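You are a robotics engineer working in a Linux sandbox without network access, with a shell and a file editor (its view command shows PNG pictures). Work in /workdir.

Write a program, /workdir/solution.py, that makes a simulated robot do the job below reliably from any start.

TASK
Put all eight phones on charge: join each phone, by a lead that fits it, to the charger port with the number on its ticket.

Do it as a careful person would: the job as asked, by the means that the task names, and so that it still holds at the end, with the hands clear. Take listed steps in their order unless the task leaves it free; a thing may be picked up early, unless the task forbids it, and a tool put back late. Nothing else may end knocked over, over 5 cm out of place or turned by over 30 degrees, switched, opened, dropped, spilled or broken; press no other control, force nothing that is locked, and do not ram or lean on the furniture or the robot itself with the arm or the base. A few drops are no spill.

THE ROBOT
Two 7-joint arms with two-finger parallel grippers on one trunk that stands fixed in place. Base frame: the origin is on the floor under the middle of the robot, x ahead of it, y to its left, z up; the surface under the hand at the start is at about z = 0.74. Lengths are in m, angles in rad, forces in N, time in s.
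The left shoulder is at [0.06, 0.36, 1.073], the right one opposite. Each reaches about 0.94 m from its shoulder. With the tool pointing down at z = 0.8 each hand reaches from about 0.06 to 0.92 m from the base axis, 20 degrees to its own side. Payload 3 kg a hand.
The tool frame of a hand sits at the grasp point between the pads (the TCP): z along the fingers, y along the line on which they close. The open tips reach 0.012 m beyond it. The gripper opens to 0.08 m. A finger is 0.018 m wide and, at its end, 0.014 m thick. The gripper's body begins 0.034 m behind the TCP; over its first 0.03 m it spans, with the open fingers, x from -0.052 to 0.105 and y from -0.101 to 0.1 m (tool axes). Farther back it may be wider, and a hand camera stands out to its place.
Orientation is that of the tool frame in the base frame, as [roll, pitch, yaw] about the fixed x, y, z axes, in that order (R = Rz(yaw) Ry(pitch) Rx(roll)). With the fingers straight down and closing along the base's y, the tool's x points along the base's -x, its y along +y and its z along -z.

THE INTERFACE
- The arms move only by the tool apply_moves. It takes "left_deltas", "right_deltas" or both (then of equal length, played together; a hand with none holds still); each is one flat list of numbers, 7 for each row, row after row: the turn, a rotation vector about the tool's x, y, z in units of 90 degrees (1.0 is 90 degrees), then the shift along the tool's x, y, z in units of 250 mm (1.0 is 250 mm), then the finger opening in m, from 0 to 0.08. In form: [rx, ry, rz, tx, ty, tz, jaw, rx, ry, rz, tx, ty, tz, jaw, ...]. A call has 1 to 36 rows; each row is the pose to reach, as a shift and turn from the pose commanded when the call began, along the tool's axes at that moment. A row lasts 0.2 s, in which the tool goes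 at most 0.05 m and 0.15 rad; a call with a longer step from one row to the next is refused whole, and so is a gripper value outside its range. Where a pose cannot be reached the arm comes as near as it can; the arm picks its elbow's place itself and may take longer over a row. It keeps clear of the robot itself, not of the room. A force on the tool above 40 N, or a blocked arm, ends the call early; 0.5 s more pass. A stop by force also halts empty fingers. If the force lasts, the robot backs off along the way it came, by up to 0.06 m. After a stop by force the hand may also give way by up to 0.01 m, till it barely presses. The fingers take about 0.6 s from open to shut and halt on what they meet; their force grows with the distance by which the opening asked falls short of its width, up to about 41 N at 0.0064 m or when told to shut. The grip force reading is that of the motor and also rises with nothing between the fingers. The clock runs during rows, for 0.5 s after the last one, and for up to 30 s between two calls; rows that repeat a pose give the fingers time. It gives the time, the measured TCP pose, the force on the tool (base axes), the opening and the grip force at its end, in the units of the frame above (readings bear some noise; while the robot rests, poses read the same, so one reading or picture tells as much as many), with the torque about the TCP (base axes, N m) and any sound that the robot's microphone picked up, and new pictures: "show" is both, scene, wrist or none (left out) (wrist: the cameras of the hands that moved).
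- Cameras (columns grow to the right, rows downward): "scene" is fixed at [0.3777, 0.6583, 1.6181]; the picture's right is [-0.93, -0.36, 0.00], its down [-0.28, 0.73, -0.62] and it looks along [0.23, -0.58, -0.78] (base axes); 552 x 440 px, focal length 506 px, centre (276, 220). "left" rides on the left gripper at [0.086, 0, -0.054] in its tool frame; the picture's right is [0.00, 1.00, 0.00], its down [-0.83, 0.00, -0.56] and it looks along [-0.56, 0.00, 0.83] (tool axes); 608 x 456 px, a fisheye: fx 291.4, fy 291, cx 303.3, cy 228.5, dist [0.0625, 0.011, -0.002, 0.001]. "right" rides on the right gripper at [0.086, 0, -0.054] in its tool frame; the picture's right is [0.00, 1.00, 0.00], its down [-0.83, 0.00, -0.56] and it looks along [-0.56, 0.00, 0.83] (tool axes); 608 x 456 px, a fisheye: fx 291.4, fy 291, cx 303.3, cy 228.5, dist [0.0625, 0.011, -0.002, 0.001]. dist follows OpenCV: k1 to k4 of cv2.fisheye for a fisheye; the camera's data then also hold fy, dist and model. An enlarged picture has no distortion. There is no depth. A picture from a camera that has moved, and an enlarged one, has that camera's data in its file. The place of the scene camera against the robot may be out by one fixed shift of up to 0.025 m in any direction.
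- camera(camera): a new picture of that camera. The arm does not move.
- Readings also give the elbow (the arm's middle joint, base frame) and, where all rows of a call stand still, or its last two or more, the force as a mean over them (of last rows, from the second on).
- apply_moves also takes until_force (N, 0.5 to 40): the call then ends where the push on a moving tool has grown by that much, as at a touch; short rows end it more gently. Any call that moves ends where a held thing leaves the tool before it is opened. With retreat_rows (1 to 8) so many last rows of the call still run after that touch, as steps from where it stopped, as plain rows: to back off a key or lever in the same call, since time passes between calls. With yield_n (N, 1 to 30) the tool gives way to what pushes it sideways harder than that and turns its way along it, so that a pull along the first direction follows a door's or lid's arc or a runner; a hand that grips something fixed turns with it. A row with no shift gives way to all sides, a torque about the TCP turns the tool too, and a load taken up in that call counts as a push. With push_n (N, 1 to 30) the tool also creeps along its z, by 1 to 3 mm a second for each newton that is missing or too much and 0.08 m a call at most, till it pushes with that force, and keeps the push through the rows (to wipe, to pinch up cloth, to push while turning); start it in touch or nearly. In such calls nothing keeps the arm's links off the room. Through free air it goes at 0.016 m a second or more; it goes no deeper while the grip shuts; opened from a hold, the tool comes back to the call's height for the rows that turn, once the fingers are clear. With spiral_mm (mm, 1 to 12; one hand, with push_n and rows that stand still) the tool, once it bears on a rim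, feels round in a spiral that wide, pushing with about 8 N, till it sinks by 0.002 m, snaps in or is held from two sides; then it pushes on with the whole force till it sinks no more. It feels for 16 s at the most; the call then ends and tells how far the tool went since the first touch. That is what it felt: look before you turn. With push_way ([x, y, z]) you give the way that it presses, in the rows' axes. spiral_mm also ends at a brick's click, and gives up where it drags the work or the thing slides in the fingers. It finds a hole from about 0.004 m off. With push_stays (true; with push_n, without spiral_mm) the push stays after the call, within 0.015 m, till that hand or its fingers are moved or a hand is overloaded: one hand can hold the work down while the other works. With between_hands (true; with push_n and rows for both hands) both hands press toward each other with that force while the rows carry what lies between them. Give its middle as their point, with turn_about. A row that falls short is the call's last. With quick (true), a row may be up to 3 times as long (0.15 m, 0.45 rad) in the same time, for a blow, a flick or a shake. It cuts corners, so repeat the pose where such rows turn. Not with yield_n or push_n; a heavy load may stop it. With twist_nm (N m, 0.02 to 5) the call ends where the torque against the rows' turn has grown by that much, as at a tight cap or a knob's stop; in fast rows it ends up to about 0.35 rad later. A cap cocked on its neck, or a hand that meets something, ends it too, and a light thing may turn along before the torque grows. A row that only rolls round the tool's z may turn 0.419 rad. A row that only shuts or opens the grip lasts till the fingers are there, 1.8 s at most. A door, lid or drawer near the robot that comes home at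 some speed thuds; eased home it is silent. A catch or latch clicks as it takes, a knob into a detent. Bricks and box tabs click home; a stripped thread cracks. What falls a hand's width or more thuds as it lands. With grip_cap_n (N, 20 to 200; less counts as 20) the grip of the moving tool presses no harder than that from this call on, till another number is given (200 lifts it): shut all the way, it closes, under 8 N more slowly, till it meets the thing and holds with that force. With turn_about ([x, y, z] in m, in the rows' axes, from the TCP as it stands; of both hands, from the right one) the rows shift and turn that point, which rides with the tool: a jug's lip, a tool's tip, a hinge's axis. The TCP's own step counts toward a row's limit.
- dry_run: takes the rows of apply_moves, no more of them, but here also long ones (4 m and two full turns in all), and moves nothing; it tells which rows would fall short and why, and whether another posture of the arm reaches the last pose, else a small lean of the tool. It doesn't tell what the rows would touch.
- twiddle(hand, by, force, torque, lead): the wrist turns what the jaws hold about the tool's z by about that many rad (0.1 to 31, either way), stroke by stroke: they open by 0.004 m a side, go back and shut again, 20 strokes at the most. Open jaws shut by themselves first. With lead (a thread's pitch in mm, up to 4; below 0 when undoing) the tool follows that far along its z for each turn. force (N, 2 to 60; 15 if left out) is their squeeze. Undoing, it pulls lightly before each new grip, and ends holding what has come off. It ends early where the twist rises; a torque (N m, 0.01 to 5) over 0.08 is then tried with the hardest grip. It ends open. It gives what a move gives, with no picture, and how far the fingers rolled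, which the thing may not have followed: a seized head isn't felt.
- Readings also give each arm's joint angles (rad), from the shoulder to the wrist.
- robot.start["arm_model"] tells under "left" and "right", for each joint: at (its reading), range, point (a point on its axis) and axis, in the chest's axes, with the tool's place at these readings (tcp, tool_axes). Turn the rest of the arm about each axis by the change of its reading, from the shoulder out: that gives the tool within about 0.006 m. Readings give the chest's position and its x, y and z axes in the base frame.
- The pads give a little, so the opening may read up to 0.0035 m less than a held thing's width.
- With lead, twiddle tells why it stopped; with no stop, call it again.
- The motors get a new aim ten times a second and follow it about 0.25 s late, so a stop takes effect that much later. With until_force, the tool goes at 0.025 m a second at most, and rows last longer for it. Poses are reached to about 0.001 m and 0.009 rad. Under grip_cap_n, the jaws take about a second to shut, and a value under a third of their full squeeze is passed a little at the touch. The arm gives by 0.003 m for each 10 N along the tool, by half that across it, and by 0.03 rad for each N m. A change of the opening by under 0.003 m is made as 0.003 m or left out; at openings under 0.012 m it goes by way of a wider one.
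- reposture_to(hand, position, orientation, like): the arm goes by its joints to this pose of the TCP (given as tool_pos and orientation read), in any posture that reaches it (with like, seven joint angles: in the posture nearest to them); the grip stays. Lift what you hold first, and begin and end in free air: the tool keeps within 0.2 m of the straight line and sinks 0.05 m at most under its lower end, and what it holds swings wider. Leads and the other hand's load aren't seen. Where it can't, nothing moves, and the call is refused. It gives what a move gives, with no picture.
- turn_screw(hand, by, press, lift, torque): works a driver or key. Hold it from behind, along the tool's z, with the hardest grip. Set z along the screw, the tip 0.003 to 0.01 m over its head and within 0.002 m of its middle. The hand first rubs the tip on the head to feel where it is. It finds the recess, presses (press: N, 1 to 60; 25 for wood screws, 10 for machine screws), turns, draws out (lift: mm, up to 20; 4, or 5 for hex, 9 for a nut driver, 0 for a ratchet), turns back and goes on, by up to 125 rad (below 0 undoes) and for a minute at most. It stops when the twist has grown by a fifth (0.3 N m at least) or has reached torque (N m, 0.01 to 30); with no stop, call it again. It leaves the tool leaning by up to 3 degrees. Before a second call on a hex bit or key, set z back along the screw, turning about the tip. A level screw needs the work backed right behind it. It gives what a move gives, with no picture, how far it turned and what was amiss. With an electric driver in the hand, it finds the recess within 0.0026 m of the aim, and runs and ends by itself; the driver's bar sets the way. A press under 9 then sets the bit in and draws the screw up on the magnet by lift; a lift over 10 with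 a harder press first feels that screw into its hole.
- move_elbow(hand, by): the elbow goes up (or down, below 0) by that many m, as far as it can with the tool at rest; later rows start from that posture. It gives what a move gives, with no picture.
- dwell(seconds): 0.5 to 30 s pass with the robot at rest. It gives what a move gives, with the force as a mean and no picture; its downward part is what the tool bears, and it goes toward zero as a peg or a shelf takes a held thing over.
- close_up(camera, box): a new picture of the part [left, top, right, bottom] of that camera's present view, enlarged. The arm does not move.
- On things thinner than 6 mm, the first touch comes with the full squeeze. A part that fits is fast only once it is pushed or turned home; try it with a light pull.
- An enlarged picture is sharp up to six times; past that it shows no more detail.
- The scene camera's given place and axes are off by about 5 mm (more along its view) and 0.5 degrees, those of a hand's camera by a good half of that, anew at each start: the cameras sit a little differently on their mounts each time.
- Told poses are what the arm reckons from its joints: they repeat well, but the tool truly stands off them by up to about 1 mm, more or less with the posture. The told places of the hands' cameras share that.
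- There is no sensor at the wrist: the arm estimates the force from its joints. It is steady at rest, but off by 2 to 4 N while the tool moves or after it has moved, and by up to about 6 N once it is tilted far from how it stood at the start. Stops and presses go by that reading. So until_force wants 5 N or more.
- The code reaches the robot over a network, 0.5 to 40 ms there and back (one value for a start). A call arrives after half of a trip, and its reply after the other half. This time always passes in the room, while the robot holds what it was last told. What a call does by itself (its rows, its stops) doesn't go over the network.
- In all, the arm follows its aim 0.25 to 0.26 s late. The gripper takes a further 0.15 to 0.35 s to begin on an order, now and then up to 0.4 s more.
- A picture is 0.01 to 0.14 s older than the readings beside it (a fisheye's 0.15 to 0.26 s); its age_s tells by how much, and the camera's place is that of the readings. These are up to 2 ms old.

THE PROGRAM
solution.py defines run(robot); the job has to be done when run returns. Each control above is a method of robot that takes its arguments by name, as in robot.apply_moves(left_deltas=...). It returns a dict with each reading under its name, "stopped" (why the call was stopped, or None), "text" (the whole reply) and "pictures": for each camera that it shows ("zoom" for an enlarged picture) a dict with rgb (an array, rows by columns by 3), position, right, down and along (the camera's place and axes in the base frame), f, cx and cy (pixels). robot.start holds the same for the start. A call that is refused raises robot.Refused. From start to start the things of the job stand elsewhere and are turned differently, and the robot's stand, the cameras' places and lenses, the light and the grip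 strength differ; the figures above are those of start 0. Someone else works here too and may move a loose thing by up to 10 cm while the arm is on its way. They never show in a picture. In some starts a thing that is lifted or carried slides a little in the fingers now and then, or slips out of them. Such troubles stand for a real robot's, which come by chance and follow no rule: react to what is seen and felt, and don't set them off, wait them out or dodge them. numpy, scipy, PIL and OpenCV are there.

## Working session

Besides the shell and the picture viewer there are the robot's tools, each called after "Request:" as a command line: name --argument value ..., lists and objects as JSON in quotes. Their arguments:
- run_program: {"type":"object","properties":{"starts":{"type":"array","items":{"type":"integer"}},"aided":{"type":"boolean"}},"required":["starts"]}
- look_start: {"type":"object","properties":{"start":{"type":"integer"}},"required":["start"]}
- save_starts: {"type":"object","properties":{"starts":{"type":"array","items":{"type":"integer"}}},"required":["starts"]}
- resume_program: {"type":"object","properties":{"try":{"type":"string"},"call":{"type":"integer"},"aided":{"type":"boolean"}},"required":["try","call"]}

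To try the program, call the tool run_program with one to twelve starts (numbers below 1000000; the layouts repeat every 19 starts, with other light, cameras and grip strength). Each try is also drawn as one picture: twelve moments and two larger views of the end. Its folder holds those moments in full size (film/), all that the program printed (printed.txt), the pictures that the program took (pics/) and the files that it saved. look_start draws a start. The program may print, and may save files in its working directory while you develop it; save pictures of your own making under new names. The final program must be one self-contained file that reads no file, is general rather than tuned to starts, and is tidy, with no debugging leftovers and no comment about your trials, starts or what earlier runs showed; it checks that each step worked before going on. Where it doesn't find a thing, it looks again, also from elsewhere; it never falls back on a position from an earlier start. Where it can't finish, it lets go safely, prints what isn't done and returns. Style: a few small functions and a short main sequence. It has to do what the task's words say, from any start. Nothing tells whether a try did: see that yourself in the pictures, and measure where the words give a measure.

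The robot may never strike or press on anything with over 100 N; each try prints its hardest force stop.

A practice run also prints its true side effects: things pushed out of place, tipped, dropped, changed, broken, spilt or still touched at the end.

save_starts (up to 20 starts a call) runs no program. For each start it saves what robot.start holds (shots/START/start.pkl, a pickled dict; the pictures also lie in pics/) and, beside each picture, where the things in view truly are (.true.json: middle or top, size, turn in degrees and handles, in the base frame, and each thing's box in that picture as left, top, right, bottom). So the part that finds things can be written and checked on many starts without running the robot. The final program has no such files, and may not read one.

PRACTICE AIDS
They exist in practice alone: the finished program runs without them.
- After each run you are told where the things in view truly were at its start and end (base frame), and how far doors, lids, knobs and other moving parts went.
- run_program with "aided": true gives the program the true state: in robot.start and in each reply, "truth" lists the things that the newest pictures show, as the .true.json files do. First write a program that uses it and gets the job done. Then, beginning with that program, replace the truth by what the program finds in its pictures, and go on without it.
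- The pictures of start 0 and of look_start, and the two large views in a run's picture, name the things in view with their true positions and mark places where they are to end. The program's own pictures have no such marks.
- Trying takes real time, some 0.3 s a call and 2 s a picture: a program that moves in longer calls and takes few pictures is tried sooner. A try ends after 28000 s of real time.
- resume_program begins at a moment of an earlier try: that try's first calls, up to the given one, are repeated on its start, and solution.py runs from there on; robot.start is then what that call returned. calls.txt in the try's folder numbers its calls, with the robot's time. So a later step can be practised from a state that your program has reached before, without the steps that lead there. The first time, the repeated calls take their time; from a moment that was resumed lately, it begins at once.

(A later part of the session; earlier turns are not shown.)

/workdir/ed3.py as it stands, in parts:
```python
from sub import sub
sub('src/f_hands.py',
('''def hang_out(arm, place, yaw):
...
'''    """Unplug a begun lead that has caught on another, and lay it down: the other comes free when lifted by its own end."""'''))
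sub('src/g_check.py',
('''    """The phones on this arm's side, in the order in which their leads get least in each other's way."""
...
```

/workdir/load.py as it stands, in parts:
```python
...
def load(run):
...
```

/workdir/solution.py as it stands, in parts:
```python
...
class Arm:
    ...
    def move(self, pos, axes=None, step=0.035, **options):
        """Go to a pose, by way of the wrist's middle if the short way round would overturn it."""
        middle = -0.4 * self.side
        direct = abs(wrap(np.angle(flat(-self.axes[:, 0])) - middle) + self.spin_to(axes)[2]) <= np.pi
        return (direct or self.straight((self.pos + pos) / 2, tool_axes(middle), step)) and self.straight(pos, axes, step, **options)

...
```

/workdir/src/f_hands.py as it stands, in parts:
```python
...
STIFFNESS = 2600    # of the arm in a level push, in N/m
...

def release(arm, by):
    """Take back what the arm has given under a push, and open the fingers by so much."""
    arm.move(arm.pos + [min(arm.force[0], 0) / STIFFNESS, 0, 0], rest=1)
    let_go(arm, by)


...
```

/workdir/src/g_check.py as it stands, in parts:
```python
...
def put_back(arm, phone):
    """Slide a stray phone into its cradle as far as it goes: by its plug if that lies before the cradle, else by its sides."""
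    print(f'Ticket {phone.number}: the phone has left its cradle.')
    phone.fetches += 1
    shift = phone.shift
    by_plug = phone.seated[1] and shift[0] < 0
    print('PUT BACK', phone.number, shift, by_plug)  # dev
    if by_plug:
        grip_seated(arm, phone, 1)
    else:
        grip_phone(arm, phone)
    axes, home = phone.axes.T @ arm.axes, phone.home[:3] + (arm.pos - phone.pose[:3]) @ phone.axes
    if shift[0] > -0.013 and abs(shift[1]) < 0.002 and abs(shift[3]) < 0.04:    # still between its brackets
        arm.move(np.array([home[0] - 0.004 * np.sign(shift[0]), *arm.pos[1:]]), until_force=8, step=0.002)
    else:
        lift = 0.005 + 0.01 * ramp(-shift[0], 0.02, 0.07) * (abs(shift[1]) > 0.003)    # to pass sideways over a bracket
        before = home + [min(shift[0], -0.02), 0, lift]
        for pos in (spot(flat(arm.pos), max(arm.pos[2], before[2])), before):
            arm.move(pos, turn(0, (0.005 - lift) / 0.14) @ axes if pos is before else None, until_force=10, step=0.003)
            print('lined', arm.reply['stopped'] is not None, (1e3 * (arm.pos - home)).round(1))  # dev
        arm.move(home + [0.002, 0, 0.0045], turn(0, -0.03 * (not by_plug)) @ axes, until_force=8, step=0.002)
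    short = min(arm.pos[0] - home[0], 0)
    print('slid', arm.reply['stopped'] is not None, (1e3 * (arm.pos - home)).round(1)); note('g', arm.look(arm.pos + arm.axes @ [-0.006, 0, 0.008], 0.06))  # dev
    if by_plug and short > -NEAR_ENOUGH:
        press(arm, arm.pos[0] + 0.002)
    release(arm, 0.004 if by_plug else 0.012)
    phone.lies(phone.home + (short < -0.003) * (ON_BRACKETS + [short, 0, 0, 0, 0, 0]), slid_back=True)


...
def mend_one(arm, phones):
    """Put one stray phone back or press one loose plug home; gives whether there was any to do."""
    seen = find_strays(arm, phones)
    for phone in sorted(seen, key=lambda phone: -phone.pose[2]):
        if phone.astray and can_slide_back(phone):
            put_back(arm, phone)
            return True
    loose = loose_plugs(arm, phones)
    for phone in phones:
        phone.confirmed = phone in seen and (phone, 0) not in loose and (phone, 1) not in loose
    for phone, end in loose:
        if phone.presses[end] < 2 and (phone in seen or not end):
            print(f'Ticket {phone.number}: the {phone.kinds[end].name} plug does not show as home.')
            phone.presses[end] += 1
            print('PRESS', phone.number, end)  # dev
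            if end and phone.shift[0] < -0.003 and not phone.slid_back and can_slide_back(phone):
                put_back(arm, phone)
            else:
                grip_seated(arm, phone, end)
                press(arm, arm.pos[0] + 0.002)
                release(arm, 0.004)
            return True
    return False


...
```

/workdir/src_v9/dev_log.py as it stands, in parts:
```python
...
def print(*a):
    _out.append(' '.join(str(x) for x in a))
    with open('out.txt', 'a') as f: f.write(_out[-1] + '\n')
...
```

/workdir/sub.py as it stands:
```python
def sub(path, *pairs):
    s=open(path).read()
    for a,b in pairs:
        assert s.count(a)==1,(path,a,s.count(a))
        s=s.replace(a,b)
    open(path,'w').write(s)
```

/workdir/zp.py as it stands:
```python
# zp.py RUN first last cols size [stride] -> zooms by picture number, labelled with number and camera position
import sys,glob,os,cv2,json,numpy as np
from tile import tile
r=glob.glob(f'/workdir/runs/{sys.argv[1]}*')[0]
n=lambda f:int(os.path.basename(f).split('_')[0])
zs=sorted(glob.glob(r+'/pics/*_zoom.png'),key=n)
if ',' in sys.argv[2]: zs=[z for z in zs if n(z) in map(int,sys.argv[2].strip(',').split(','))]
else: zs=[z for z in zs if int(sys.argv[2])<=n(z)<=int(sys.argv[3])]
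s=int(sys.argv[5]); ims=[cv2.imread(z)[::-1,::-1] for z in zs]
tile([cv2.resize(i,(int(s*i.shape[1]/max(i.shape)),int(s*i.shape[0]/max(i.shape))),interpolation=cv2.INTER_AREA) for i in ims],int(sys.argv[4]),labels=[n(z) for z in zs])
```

```bash
cd /workdir; for r in 058 079; do for d in runs/${r}_*; do echo "## $d"; (cat $d/out.txt 2>/dev/null || cat $d/printed.txt) | cut -c1-150 | head -50; done; done; tail -32 runs/079_*/solution.py | cut -c1-170
```

```text
## runs/058_start41
start 337.7 [-0.016   0.1302  0.0394] [-16.7996   0.7088   4.4   ] 0.0111 []
back 1 338.6 [-0.016   0.1303  0.0393] [-14.9997   0.5078   3.6   ] 0.0111 []
back 2 339.6 [-0.016   0.1302  0.0393] [-12.8994   1.1067   3.1   ] 0.0111 []
back 3 340.6 [-0.016   0.1303  0.0393] [-9.5001 -0.095   1.6   ] 0.0111 []
back 4 341.6 [-0.016   0.1303  0.0393] [-7.3997  0.6039  1.3   ] 0.0111 []
back 5 342.5 [-0.016   0.1303  0.0393] [-4.3004 -0.6978 -0.1   ] 0.0111 []
back 6 343.5 [-0.016   0.1303  0.0392] [-1.9003 -0.499  -0.3   ] 0.0111 []
back 7 344.5 [-0.0165  0.1306  0.0395] [-0.9001 -0.1995  0.4   ] 0.0111 []
back 8 345.4 [-0.0165  0.1305  0.0395] [ 1.5003  0.5992 -0.6   ] 0.0111 []
back 9 346.4 [-0.0165  0.1305  0.0395] [ 5.0995 -0.9027 -1.8   ] 0.0111 []
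back 10 347.4 [-0.0166  0.1305  0.0395] [ 7.3999 -0.2039 -2.4   ] 0.0111 []
back 11 348.4 [-0.0166  0.1305  0.0395] [11.0991 -1.7058 -3.4   ] 0.0111 []
back 12 349.3 [-0.0166  0.1305  0.0395] [11.199  -1.9059 -3.5   ] 0.0111 []
back 13 350.3 [-0.0166  0.1305  0.0395] [13.4995 -1.0071 -4.    ] 0.0111 []
time: 350.3
left_tool_pos: [0.4578, 0.057, 0.7795]
left_orientation: [-3.138, 0.006, -3.136]
left_force: [13.5, -1.0, -4.0]
left_torque: [0.01, -0.34, 0.05]
left_width: 0.0111
left_gripper_force: 27.0
left_joint angles: [0.41, 0.454, 0.201, 2.368, -0.274, 0.333, 0.855]
left_elbow: [0.247, 0.2611, 1.3218]
right_tool_pos: [0.4204, -0.4486, 1.0999]
right_orientation: [3.142, 0.0, -3.138]
right_force: [-0.7, -0.8, -1.5]
right_torque: [0.1, -0.23, 0.03]
right_width: 0.0799
right_gripper_force: 0.1
right_joint angles: [-0.101, -0.579, -0.124, 2.552, -0.073, 1.168, -0.178]
right_elbow: [-0.0448, -0.36, 1.3818]
left joints allow a turn about the tool's z of: [5.061, -2.094]
chest position: [0.0005, 0.0001, 1.073]
chest axes: [[1.0, 0.0, -0.0004], [0.0, 1.0, 0.0], [0.0004, 0.0, 1.0]]
push 354.3 [-0.0157  0.1305  0.0395] [-22.8988   2.212    6.5   ] 0.0111 []
time: 354.3
left_tool_pos: [0.4587, 0.057, 0.7795]
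left_orientation: [3.136, -0.01, 3.14]
left_force: [-22.9, 2.2, 6.5]
left_torque: [-0.07, -0.19, 0.13]
left_width: 0.0111
left_gripper_force: 27.1
left_joint angles: [0.4, 0.459, 0.211, 2.353, -0.264, 0.363, 0.836]
left_elbow: [0.2488, 0.261, 1.32]
right_tool_pos: [0.4194, -0.4486, 1.1004]
right_orientation: [3.142, 0.0, -3.138]
right_force: [-0.7, -0.9, -1.4]
right_torque: [0.09, -0.23, 0.02]
right_width: 0.0799
right_gripper_force: 0.0
## runs/079_start45
at plug [0.4 0.1 0.3]
at plug 0.0108
[-0.0189  0.1314  0.0386] [2.5005 0.8985 1.7   ]
wall 1 1 True 131.47 [2.8 2.7 1. ]
wall 1 -1 True 130.17 [3.1 4.3 0.5]
-0.45/5.3 -0.35/2.0 -0.35/2.1 -0.35/1.9 -0.25/0.5 0.15/-0.0 0.15/0.1 0.05/1.3 [-0.0189  0.1309  0.0386]
wall 0 1 True -18.83 [2.3 3.2 1.1]
  !! 432.7 left [-0.0294  0.1317  0.038 ] None ['heard: pop']
wall 0 -1 False -29.43 [1.3 1.8 0.7]
-5.20/1.2 -4.00/1.3 -4.10/1.4 -3.20/0.9 -2.50/-0.3 -2.50/1.1 -2.50/1.3 -1.80/-0.3 -0.80/-0.6 -0.80/-0.2 -0.30/-1.0 0.00/-1.9 [-0.0241  0.1319  0.0385]
[[0.556, 0.109, 0.767, -0.093, 0.096]]
at plug [-0.  -0.9  0.1]
at plug 0.0
    for sy in (1, -1):
        c = phone.ports[1] + [0.0, sy * 0.036, 0]
        arm.go(np.array([c[0] + 0.086, c[1], 0.135 if c[2] < 0.05 else 0.17]), tool_axes(), rest=2)
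        note(tag, arm.look(c + [0.004, -sy * 0.003, 0], 0.014))
def centre(arm, k):
    e = np.eye(3)[k]; ends = []
    for way in (1, -1):
        arm.play([(np.zeros(3), way * e * 0.0007 * i) for i in range(1, 16)], until_force=5 if way > 0 else 10); ends.append(arm.pos[k]); print('wall', k, way, arm.reply[
    mid, out = np.mean(ends), []
    for i in range(25):
        if abs(arm.pos[k] - mid) < 0.00013: break
        arm.play([(np.zeros(3), e * 0.0005 * np.sign(mid - arm.pos[k]))]); out.append('%.2f/%.1f' % (1e3 * (arm.pos[k] - mid), arm.force[k]))
    print(' '.join(out), arm.pos)
def run(robot):
    arms, phones = phones_of(robot, RUN_); arm = arms[0]; arm.jaw = 0.0
    try:
        w = arm.width
        for d in (-0.008, -0.004, -0.001, 0.002, 0.005): arm.grip(w + d)
        arm.move(arm.pos + 0.045 * UP, step=0.02)
        grip_seated(arm, phones[3], 1); print(arm.pos, arm.force)
        centre(arm, 1); centre(arm, 0); soft(arm); print(state(robot).tolist())
        arm.rise(0.135); corners(arm, phones[3], 'g')
        for i in range(3): robot.dwell(seconds=30)
        corners(arm, phones[3], 'g')
        grip_seated(arm, phones[4], 1); x0 = arm.pos[0]; print(state(robot).tolist())
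        for i in range(2):
            creep(arm, -1, lambda: arm.pos[0] < x0 - 0.00025); print(state(robot).tolist())
            press(arm, arm.pos[0] + 0.002); arm.move(arm.pos + [min(arm.force[0], 0) / STIFFNESS, 0, 0], rest=1); print(state(robot).tolist())
        soft(arm); print(state(robot).tolist())
        corners(arm, phones[3], 'g'); arm.rise(0.17); corners(arm, phones[4], 'g')
    finally: dump()
RUN_ = '068_start45'
```

```bash
cd /workdir; python - <<'E'
from sub import sub
sub('src/f_hands.py',
 ('''def release(arm, by):
    """Take back what the arm has given under a push, and open the fingers by so much."""
    arm.move(arm.pos + [min(arm.force[0], 0) / STIFFNESS, 0, 0], rest=1)
''', '''def release(arm, by, at_phone):
    """Take back what the arm has given under a push, draw a phone just off its cradle's rear wall, and open by so much."""
    pressed = arm.pos[0]
    arm.move(arm.pos + [min(arm.force[0], 0) / STIFFNESS, 0, 0], rest=1)
    for _ in range(4):
        if at_phone and arm.pos[0] > pressed - 0.0003 and arm.force[0] < 2:
            arm.move(arm.pos - [0.0006, 0, 0], rest=1)
'''),
 ("release(arm, 0.004)", "release(arm, 0.004, at_phone=end == 1)"))
sub('src/g_check.py',
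 ("release(arm, 0.004 if by_plug else 0.012)", "release(arm, 0.004 if by_plug else 0.012, at_phone=True)"),
 ("release(arm, 0.004)", "release(arm, 0.004, at_phone=end == 1)"))
E
sh fin.sh; python lint.py; grep -n 'release(' solution.py; cp solution.py solution_091.py
```

```text
undefined set() lines 1665 longest 144
1227:def release(arm, by, at_phone):
1268:                release(arm, 0.004, at_phone=end == 1)
1446:    release(arm, 0.004 if by_plug else 0.012, at_phone=True)
1491:                release(arm, 0.004, at_phone=end == 1)
```

Request:
run_program --starts '[65,66,67,68,69,70]'

```text
start 65: the program ran to its end; ended at 1102 s after 755 calls; force stops 0; side effects: none; picture: runs/091_start65/film.png
truly, at the start (base frame, m): short white lead middle [0.499, 0.297, 0.742]; white usb a plug middle [0.662, 0.287, 0.744], turned -98.0 degrees; white usb c plug middle [0.583, 0.268, 0.743], turned -96.0 degrees; short white lead middle [0.453, -0.312, 0.742]; white usb a plug middle [0.61, -0.327, 0.744], turned -99.0 degrees; white usb c plug middle [0.542, -0.346, 0.743], turned -101.0 degrees; short black lead middle [0.528, 0.465, 0.739]; black usb a plug middle [0.677, 0.407, 0.744], turned -116.0 degrees; black round plug middle [0.605, 0.407, 0.745], turned -116.0 degrees; short white lead middle [0.501, -0.388, 0.742]; white usb a plug middle [0.66, -0.375, 0.744], turned -90.0 degrees; white usb c plug middle [0.593, -0.407, 0.743], turned -90.0 degrees; short white lead middle [0.428, 0.401, 0.742]; white usb a plug middle [0.579, 0.349, 0.744], turned -114.0 degrees; white usb c plug middle [0.505, 0.347, 0.743], turned -114.0 degrees; short black lead middle [0.511, -0.261, 0.742]
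truly, at the end (base frame, m): short white lead middle [0.581, 0.093, 0.827]; white usb a plug middle [0.685, -0.008, 0.876], turned -93.0 degrees; white usb c plug middle [0.561, 0.107, 0.819], turned -90.0 degrees; short white lead middle [0.519, -0.147, 0.798]; white usb a plug middle [0.685, -0.136, 0.876], turned -90.0 degrees; white usb c plug middle [0.462, -0.157, 0.769], turned 90.0 degrees; short black lead middle [0.567, 0.097, 0.81]; black usb a plug middle [0.685, 0.055, 0.876], turned -90.0 degrees; black round plug middle [0.563, 0.019, 0.822], turned -90.0 degrees; short white lead middle [0.536, -0.112, 0.806]; white usb a plug middle [0.685, -0.105, 0.876], turned -89.0 degrees; white usb c plug middle [0.561, -0.069, 0.819], turned 90.0 degrees; short white lead middle [0.514, 0.083, 0.793]; white usb a plug middle [0.685, 0.023, 0.876], turned -90.0 degrees; white usb c plug middle [0.462, 0.107, 0.769], turned -90.0 degrees; short black lead middle [0.508, -0.118, 0.795]
Ticket 2: the A plug is in.
Ticket 2: the round plug is in.
Ticket 3: the A plug is in.
Ticket 3: the C plug is in.
Ticket 1: the A plug is in.
Ticket 1: the C plug is in.
Ticket 4: the A plug is in.
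Ticket 4: the C plug is in.
Ticket 8: the A plug is in.
Ticket 8: the C plug is in.
Ticket 7: the A plug is in.
Ticket 7: the C plug is in.
Ticket 6: the A plug is in.
Ticket 6: the round plug is in.
Ticket 5: the A plug is in.
Ticket 5: the C plug is in.
All eight phones are on charge.

start 66: the program ran to its end; ended at 1100 s after 764 calls; force stops 0; side effects: none; picture: runs/091_start66/film.png
truly, at the start (base frame, m): short white lead middle [0.35, 0.272, 0.741]; white usb a plug middle [0.5, 0.219, 0.744], turned -114.0 degrees; white usb c plug middle [0.427, 0.217, 0.743], turned -114.0 degrees; short white lead middle [0.488, -0.351, 0.742]; white usb a plug middle [0.649, -0.353, 0.744], turned -95.0 degrees; white usb c plug middle [0.578, -0.377, 0.743], turned -98.0 degrees; short black lead middle [0.475, 0.435, 0.718]; black usb a plug middle [0.616, 0.375, 0.744], turned -118.0 degrees; black round plug middle [0.543, 0.379, 0.745], turned -121.0 degrees; short white lead middle [0.481, -0.392, 0.743]; white usb a plug middle [0.642, -0.414, 0.744], turned -101.0 degrees; white usb c plug middle [0.562, -0.429, 0.743], turned -102.0 degrees; short white lead middle [0.534, 0.386, 0.742]; white usb a plug middle [0.663, 0.297, 0.744], turned -126.0 degrees; white usb c plug middle [0.59, 0.309, 0.743], turned -126.0 degrees; short black lead middle [0.44, -0.289, 0.742]
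truly, at the end (base frame, m): short white lead middle [0.47, 0.047, 0.795]; white usb a plug middle [0.635, 0.037, 0.876], turned -91.0 degrees; white usb c plug middle [0.411, -0.032, 0.769], turned -90.0 degrees; short white lead middle [0.482, -0.184, 0.81]; white usb a plug middle [0.635, -0.155, 0.876], turned 92.0 degrees; white usb c plug middle [0.511, -0.118, 0.819], turned -90.0 degrees; short black lead middle [0.498, 0.038, 0.813]; black usb a plug middle [0.635, 0.005, 0.876], turned -91.0 degrees; black round plug middle [0.513, -0.031, 0.822], turned -90.0 degrees; short white lead middle [0.465, -0.213, 0.796]; white usb a plug middle [0.635, -0.187, 0.876], turned -89.0 degrees; white usb c plug middle [0.411, -0.207, 0.769], turned 89.0 degrees; short white lead middle [0.472, 0.044, 0.798]; white usb a plug middle [0.635, -0.026, 0.876], turned -93.0 degrees; white usb c plug middle [0.411, 0.056, 0.769], turned -89.0 degrees; short black lead middle [0.465, -0.16, 0.797]
Ticket 3: the A plug is in.
Ticket 3: the C plug is in.
Ticket 2: the A plug is in.
Ticket 2: the round plug is in.
Ticket 1: the A plug is in.
Ticket 1: the C plug is in.
Ticket 4: the A plug is in.
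Ticket 4: the C plug is in.
Ticket 8: the A plug is in.
Looking again, as the fingers did not close on the cable alone.
Ticket 8: the C plug is in.
Ticket 7: the A plug is in.
Ticket 7: the C plug is in.
Ticket 6: the A plug is in.
Ticket 6: the round plug is in.
Looking again, as the fingers did not close on the cable alone.
Ticket 5: the A plug is in.
Ticket 5: the C plug is in.
All eight phones are on charge.

start 67: the program ran to its end; ended at 1302 s after 910 calls; force stops 2, the hardest at 54 N; side effects: none; picture: runs/091_start67/film.png
truly, at the start (base frame, m): short white lead middle [0.592, 0.246, 0.742]; white usb a plug middle [0.73, 0.251, 0.744], turned -66.0 degrees; white usb c plug middle [0.682, 0.195, 0.743], turned -66.0 degrees; short white lead middle [0.564, -0.309, 0.742]; white usb a plug middle [0.723, -0.294, 0.744], turned -90.0 degrees; white usb c plug middle [0.657, -0.327, 0.743], turned -90.0 degrees; short black lead middle [0.559, 0.462, 0.74]; black usb a plug middle [0.707, 0.402, 0.744], turned -117.0 degrees; black round plug middle [0.635, 0.403, 0.745], turned -117.0 degrees; short white lead middle [0.483, -0.365, 0.742]; white usb a plug middle [0.643, -0.356, 0.744], turned -92.0 degrees; white usb c plug middle [0.575, -0.386, 0.743], turned -92.0 degrees; short white lead middle [0.462, 0.349, 0.742]; white usb a plug middle [0.621, 0.361, 0.744], turned -91.0 degrees; white usb c plug middle [0.555, 0.33, 0.743], turned -91.0 degrees; short black lead middle [0.556, -0.244, 0.742]
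truly, at the end (base frame, m): short white lead middle [0.517, 0.088, 0.799]; white usb a plug middle [0.685, 0.087, 0.876], turned -90.0 degrees; white usb c plug middle [0.461, 0.019, 0.769], turned -89.0 degrees; short white lead middle [0.53, -0.126, 0.817]; white usb a plug middle [0.685, -0.041, 0.876], turned -90.0 degrees; white usb c plug middle [0.561, -0.157, 0.819], turned -90.0 degrees; short black lead middle [0.541, 0.07, 0.807]; black usb a plug middle [0.685, 0.054, 0.876], turned -87.0 degrees; black round plug middle [0.563, 0.019, 0.822], turned -90.0 degrees; short white lead middle [0.532, -0.123, 0.808]; white usb a plug middle [0.685, -0.105, 0.876], turned -89.0 degrees; white usb c plug middle [0.562, -0.069, 0.819], turned -90.0 degrees; short white lead middle [0.515, 0.085, 0.795]; white usb a plug middle [0.685, 0.024, 0.876], turned -92.0 degrees; white usb c plug middle [0.461, 0.107, 0.769], turned -90.0 degrees; short black lead middle [0.503, -0.114, 0.79]
Ticket 2: the A plug is in.
Ticket 2: the round plug is in.
Ticket 3: the A plug is in.
Ticket 3: the C plug is in.
Ticket 1: the A plug is in.
Ticket 1: the C plug is in.
Ticket 4: the A plug is in.
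Ticket 4: the C plug is in.
Ticket 8: the A plug is in.
Ticket 8: the C plug is in.
Looking again, as the fingers did not close on the cable alone.
Ticket 7: the A plug is in.
Ticket 7: the C plug is in.
Ticket 6: the A plug is in.
Ticket 6: the round plug is in.
Ticket 5: the A plug is in.
Ticket 5: the C plug is in.
Ticket 5: the C plug does not show as home.
Not back in their cradles: tickets [8].

start 68: the program ran to its end; ended at 1265 s after 874 calls; force stops 0; side effects: none; picture: runs/091_start68/film.png
truly, at the start (base frame, m): short white lead middle [0.468, 0.108, 0.742]; white usb a plug middle [0.624, 0.142, 0.744], turned -83.0 degrees; white usb c plug middle [0.563, 0.102, 0.743], turned -83.0 degrees; short white lead middle [0.456, -0.397, 0.742]; white usb a plug middle [0.615, -0.388, 0.744], turned -94.0 degrees; white usb c plug middle [0.548, -0.416, 0.743], turned -94.0 degrees; short black lead middle [0.419, 0.311, 0.742]; black usb a plug middle [0.577, 0.338, 0.744], turned -85.0 degrees; black round plug middle [0.515, 0.301, 0.745], turned -85.0 degrees; short white lead middle [0.416, -0.459, 0.742]; white usb a plug middle [0.575, -0.473, 0.744], turned -100.0 degrees; white usb c plug middle [0.504, -0.493, 0.743], turned -100.0 degrees; short white lead middle [0.447, 0.274, 0.742]; white usb a plug middle [0.606, 0.275, 0.744], turned -109.0 degrees; white usb c plug middle [0.533, 0.265, 0.743], turned -109.0 degrees; short black lead middle [0.383, -0.347, 0.742]
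truly, at the end (base frame, m): short white lead middle [0.421, -0.052, 0.806]; white usb a plug middle [0.585, -0.108, 0.876], turned -93.0 degrees; white usb c plug middle [0.461, 0.007, 0.82], turned -90.0 degrees; short white lead middle [0.439, -0.238, 0.82]; white usb a plug middle [0.585, -0.141, 0.876], turned -90.0 degrees; white usb c plug middle [0.461, -0.256, 0.82], turned -90.0 degrees; short black lead middle [0.452, -0.004, 0.811]; black usb a plug middle [0.585, -0.044, 0.876], turned -91.0 degrees; black round plug middle [0.463, -0.081, 0.822], turned -89.0 degrees; short white lead middle [0.437, -0.236, 0.817]; white usb a plug middle [0.585, -0.205, 0.876], turned -88.0 degrees; white usb c plug middle [0.461, -0.169, 0.819], turned -89.0 degrees; short white lead middle [0.406, -0.063, 0.793]; white usb a plug middle [0.585, -0.076, 0.876], turned -93.0 degrees; white usb c plug middle [0.362, 0.007, 0.769], turned 91.0 degrees; short black lead middle [0.414, -0.214, 0.796]
Ticket 2: the A plug is in.
Ticket 2: the round plug is in.
Ticket 3: the A plug is in.
Ticket 3: the C plug is in.
Ticket 1: the A plug is in.
Ticket 1: the C plug is in.
Ticket 4: the A plug is in.
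Ticket 4: the C plug is in.
Ticket 8: the A plug is in.
Ticket 8: the C plug is in.
Ticket 7: the A plug is in.
Ticket 7: laying its lead out anew.
Ticket 7: the A plug is in.
Ticket 7: laying its lead out anew.
Ticket 7: the A plug is in.
Ticket 7: the C plug is in.
Ticket 6: the A plug is in.
Ticket 6: the round plug is in.
Ticket 5: the A plug is in.
Ticket 5: the C plug is in.
All eight phones are on charge.

start 69: the program ran to its end; ended at 1586 s after 1084 calls; force stops 4, the hardest at 56 N; side effects: none; picture: runs/091_start69/film.png
truly, at the start (base frame, m): short white lead middle [0.412, 0.207, 0.742]; white usb a plug middle [0.558, 0.209, 0.744], turned -102.0 degrees; white usb c plug middle [0.516, 0.183, 0.743], turned -96.0 degrees; short white lead middle [0.307, -0.38, 0.742]; white usb a plug middle [0.462, -0.419, 0.744], turned -109.0 degrees; white usb c plug middle [0.389, -0.428, 0.743], turned -109.0 degrees; short black lead middle [0.298, 0.356, 0.739]; black usb a plug middle [0.441, 0.286, 0.744], turned -121.0 degrees; black round plug middle [0.369, 0.292, 0.745], turned -121.0 degrees; short white lead middle [0.289, -0.476, 0.741]; white usb a plug middle [0.448, -0.463, 0.744], turned -90.0 degrees; white usb c plug middle [0.382, -0.495, 0.743], turned -90.0 degrees; short white lead middle [0.299, 0.261, 0.742]; white usb a plug middle [0.46, 0.239, 0.744], turned -103.0 degrees; white usb c plug middle [0.372, 0.193, 0.744], turned -107.0 degrees; short black lead middle [0.46, -0.349, 0.742]
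truly, at the end (base frame, m): short white lead middle [0.426, 0.006, 0.796]; white usb a plug middle [0.585, -0.013, 0.876], turned -91.0 degrees; white usb c plug middle [0.361, -0.081, 0.769], turned -90.0 degrees; short white lead middle [0.447, -0.239, 0.81]; white usb a plug middle [0.584, -0.206, 0.876], turned -87.0 degrees; white usb c plug middle [0.46, -0.178, 0.824], turned 94.0 degrees; short black lead middle [0.463, -0.006, 0.811]; black usb a plug middle [0.585, -0.045, 0.876], turned -89.0 degrees; black round plug middle [0.463, -0.081, 0.822], turned -90.0 degrees; short white lead middle [0.44, -0.308, 0.79]; white usb a plug middle [0.584, -0.238, 0.876], turned -86.0 degrees; white usb c plug middle [0.362, -0.257, 0.769], turned 90.0 degrees; short white lead middle [0.414, -0.017, 0.794]; white usb a plug middle [0.585, -0.076, 0.876], turned -92.0 degrees; white usb c plug middle [0.362, 0.007, 0.769], turned -90.0 degrees; short black lead middle [0.403, -0.244, 0.791]
Ticket 2: the A plug is in.
Ticket 2: the round plug is in.
Ticket 3: the A plug is in.
Ticket 3: the C plug is in.
Ticket 1: the A plug is in.
Ticket 1: the C plug is in.
Ticket 4: the A plug is in.
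Ticket 4: the C plug is in.
Ticket 8: the A plug is in.
Looking again, as the other hand did not get hold of the plug.
Ticket 8: laying its lead out anew.
Ticket 8: the A plug is in.
Ticket 8: the C plug is in.
Ticket 7: the A plug is in.
Ticket 7: the C plug is in.
Ticket 6: the A plug is in.
Looking again, as the phone has given way.
Looking again, as the phone has given way.
Ticket 6: laying its lead out anew.
Ticket 6: the A plug is in.
Looking again, as the round plug for ticket 6 did not snap in.
Looking again, as the round plug for ticket 6 did not snap in.
Ticket 6: the A plug does not show as home.
Looking again, as the fingers found no room beside a plug.
Ticket 6: laying its lead out anew.
Looking again, as the fingers found no room beside a plug.
Not on charge: tickets [5, 6].
Not back in their cradles: tickets [6].

start 70: the program ran to its end; ended at 1155 s after 781 calls; force stops 0; side effects: none; picture: runs/091_start70/film.png
truly, at the start (base frame, m): short white lead middle [0.669, 0.354, 0.745]; white usb a plug middle [0.825, 0.338, 0.744], turned -99.0 degrees; white usb c plug middle [0.754, 0.316, 0.743], turned -99.0 degrees; short white lead middle [0.577, -0.3, 0.743]; white usb a plug middle [0.73, -0.32, 0.744], turned -99.0 degrees; white usb c plug middle [0.672, -0.327, 0.743], turned -101.0 degrees; short black lead middle [0.541, 0.35, 0.742]; black usb a plug middle [0.699, 0.367, 0.744], turned -89.0 degrees; black round plug middle [0.635, 0.334, 0.745], turned -89.0 degrees; short white lead middle [0.606, -0.359, 0.742]; white usb a plug middle [0.765, -0.355, 0.744], turned -93.0 degrees; white usb c plug middle [0.697, -0.383, 0.743], turned -93.0 degrees; short white lead middle [0.606, 0.343, 0.745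]; white usb a plug middle [0.763, 0.363, 0.744], turned -91.0 degrees; white usb c plug middle [0.696, 0.333, 0.743], turned -91.0 degrees; short black lead middle [0.602, -0.259, 0.743]
truly, at the end (base frame, m): short white lead middle [0.611, 0.08, 0.799]; white usb a plug middle [0.785, 0.087, 0.876], turned -90.0 degrees; white usb c plug middle [0.561, 0.019, 0.77], turned -90.0 degrees; short white lead middle [0.639, -0.132, 0.815]; white usb a plug middle [0.785, -0.041, 0.876], turned -91.0 degrees; white usb c plug middle [0.661, -0.157, 0.819], turned -88.0 degrees; short black lead middle [0.652, 0.095, 0.815]; black usb a plug middle [0.785, 0.055, 0.876], turned -91.0 degrees; black round plug middle [0.663, 0.019, 0.822], turned -90.0 degrees; short white lead middle [0.64, -0.127, 0.808]; white usb a plug middle [0.785, -0.106, 0.876], turned -87.0 degrees; white usb c plug middle [0.662, -0.069, 0.82], turned 90.0 degrees; short white lead middle [0.687, 0.099, 0.834]; white usb a plug middle [0.785, -0.009, 0.876], turned -90.0 degrees; white usb c plug middle [0.662, 0.107, 0.819], turned -90.0 degrees; short black lead middle [0.61, -0.082, 0.792]
Ticket 3: the A plug is in.
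Ticket 3: the C plug is in.
Ticket 1: the A plug is in.
Ticket 1: the C plug is in.
Ticket 2: the A plug is in.
Ticket 2: the round plug is in.
Ticket 4: the A plug is in.
Ticket 4: the C plug is in.
Ticket 8: the A plug is in.
Ticket 8: the C plug is in.
Ticket 7: the A plug is in.
Ticket 7: the C plug is in.
Ticket 5: the A plug is in.
Ticket 5: the C plug is in.
Ticket 6: the A plug is in.
Ticket 6: the round plug is in.
All eight phones are on charge.
```

```bash
cd /workdir; cat > cams.py <<'E'
import glob,os,json,sys
r=glob.glob(f'/workdir/runs/{sys.argv[1]}*')[0]
n=lambda f:int(os.path.basename(f).split('_')[0])
last=None
for j in sorted(glob.glob(r+'/pics/*_zoom.json'),key=n):
    d=json.load(open(j)); p=[round(x*100) for x in d['position']]
    if n(j)>int(sys.argv[2]) and p!=last: print(n(j),*p,end='; ')
    last=p
print()
E
python cams.py 091_start69 640; python cams.py 091_start67 800
```

```text
641 47 -46 85; 653 47 -17 94; 663 42 -46 121; 670 40 -39 85; 672 48 -41 85; 684 25 -17 84; 703 25 -17 83; 724 42 -46 121; 726 46 -21 108; 728 33 -21 105; 730 26 -21 97; 736 36 -21 103; 738 46 -21 106; 741 42 -46 121; 784 26 -46 85; 786 31 -40 85; 798 27 -33 82; 802 26 -34 81; 809 42 -46 121; 811 46 -21 108; 813 33 -21 105; 815 26 -21 98; 821 36 -21 103; 823 46 -21 106; 826 42 -46 121; 848 47 -17 94; 858 46 -21 108; 860 33 -21 105; 862 26 -21 98; 868 36 -21 103; 870 46 -21 106; 873 42 -46 121; 916 40 -37 85; 918 48 -40 85; 987 42 -46 121; 994 34 -52 85; 996 38 -45 85; 1066 42 -46 121; 1068 46 -21 108; 1070 33 -21 105; 1072 26 -21 98; 1078 36 -21 103; 1080 46 -21 106; 1093 46 -21 108; 1095 33 -21 105; 1097 26 -21 97; 1103 36 -21 103; 1105 46 -21 106; 1108 42 -46 121; 1129 45 -4 108; 1131 33 -4 105; 1133 26 -4 98; 1142 35 -4 103; 1145 46 -4 106; 
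819 54 -32 85; 821 60 -38 85; 833 57 -4 94; 842 52 -36 121; 844 56 -11 108; 846 44 -11 105; 848 36 -11 98; 855 46 -11 103; 857 56 -11 106; 860 52 -36 121; 867 52 -33 85; 869 60 -31 85; 881 46 -16 88; 886 46 -16 89; 901 56 -11 108; 903 44 -12 105; 905 36 -11 98; 913 46 -11 103; 915 56 -11 106; 930 56 -11 108; 932 44 -12 105; 934 36 -11 98; 942 46 -12 103; 944 56 -11 106; 951 56 6 108; 953 44 6 105; 955 36 6 98; 964 46 6 103; 967 56 6 106; 
```

```bash
cd /workdir; ls runs | tail -20; cmp solution.py solution_091.py && echo same; wc -l solution.py src/*.py
```

```text
087_start51
088_start50
089_start52
089_start53
089_start54
089_start55
089_start56
089_start57
090_start59
090_start60
090_start61
090_start62
090_start63
090_start64
091_start65
091_start66
091_start67
091_start68
091_start69
091_start70
same
  1665 solution.py
   222 src/a_core.py
   185 src/b_rack.py
    35 src/b_ticket.py
   207 src/c_plugs.py
   168 src/d_leads.py
    40 src/dev_log.py
    16 src/dev_main.py
   144 src/e_plan.py
    49 src/explore_base.py
   376 src/f_hands.py
   210 src/g_check.py
   169 src/g_job.py
    69 src/x_exp1.py
    31 src/x_exp10.py
    38 src/x_exp11.py
    34 src/x_exp12.py
    44 src/x_exp13.py
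    11 src/x_exp14.py
    18 src/x_exp15.py
    18 src/x_exp16.py
    15 src/x_exp17.py
    16 src/x_exp18.py
    27 src/x_exp19.py
    16 src/x_exp2.py
     9 src/x_exp20.py
    18 src/x_exp21.py
    20 src/x_exp22.py
    20 src/x_exp23.py
    16 src/x_exp24.py
    13 src/x_exp25.py
    12 src/x_exp26.py
    18 src/x_exp27.py
    22 src/x_exp28.py
     9 src/x_exp29.py
    29 src/x_exp3.py
    12 src/x_exp30.py
    14 src/x_exp31.py
    23 src/x_exp32.py
    30 src/x_exp33.py
    17 src/x_exp34.py
    12 src/x_exp35.py
    12 src/x_exp36.py
    16 src/x_exp37.py
    15 src/x_exp38.py
    20 src/x_exp39.py
    14 src/x_exp4.py
    18 src/x_exp40.py
    37 src/x_exp41.py
    38 src/x_exp42.py
    18 src/x_exp43.py
    32 src/x_exp44.py
    50 src/x_exp45.py
    26 src/x_exp46.py
    12 src/x_exp5.py
    13 src/x_exp50.py
    13 src/x_exp51.py
    24 src/x_exp52.py
    10 src/x_exp53.py
    12 src/x_exp6.py
    30 src/x_exp7.py
    18 src/x_exp8.py
    22 src/x_exp9.py
    55 src/x_help.py
     8 src/x_setup.py
    36 src/x_survey.py
     8 src/x_t.py
    11 src/x_tmp.py
  4685 total
```

```bash
cd /workdir; cat runs/091_start69/printed.txt | head -100; echo ------; cat runs/091_start67/printed.txt | head -60
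```

```text
Ticket 2: the A plug is in.
Ticket 2: the round plug is in.
Ticket 3: the A plug is in.
Ticket 3: the C plug is in.
Ticket 1: the A plug is in.
Ticket 1: the C plug is in.
Ticket 4: the A plug is in.
Ticket 4: the C plug is in.
Ticket 8: the A plug is in.
Looking again, as the other hand did not get hold of the plug.
Ticket 8: laying its lead out anew.
Ticket 8: the A plug is in.
Ticket 8: the C plug is in.
Ticket 7: the A plug is in.
Ticket 7: the C plug is in.
Ticket 6: the A plug is in.
Looking again, as the phone has given way.
Looking again, as the phone has given way.
Ticket 6: laying its lead out anew.
Ticket 6: the A plug is in.
Looking again, as the round plug for ticket 6 did not snap in.
Looking again, as the round plug for ticket 6 did not snap in.
Ticket 6: the A plug does not show as home.
Looking again, as the fingers found no room beside a plug.
Ticket 6: laying its lead out anew.
Looking again, as the fingers found no room beside a plug.
Not on charge: tickets [5, 6].
Not back in their cradles: tickets [6].
------
Ticket 2: the A plug is in.
Ticket 2: the round plug is in.
Ticket 3: the A plug is in.
Ticket 3: the C plug is in.
Ticket 1: the A plug is in.
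Ticket 1: the C plug is in.
Ticket 4: the A plug is in.
Ticket 4: the C plug is in.
Ticket 8: the A plug is in.
Ticket 8: the C plug is in.
Looking again, as the fingers did not close on the cable alone.
Ticket 7: the A plug is in.
Ticket 7: the C plug is in.
Ticket 6: the A plug is in.
Ticket 6: the round plug is in.
Ticket 5: the A plug is in.
Ticket 5: the C plug is in.
Ticket 5: the C plug does not show as home.
Not back in their cradles: tickets [8].
```

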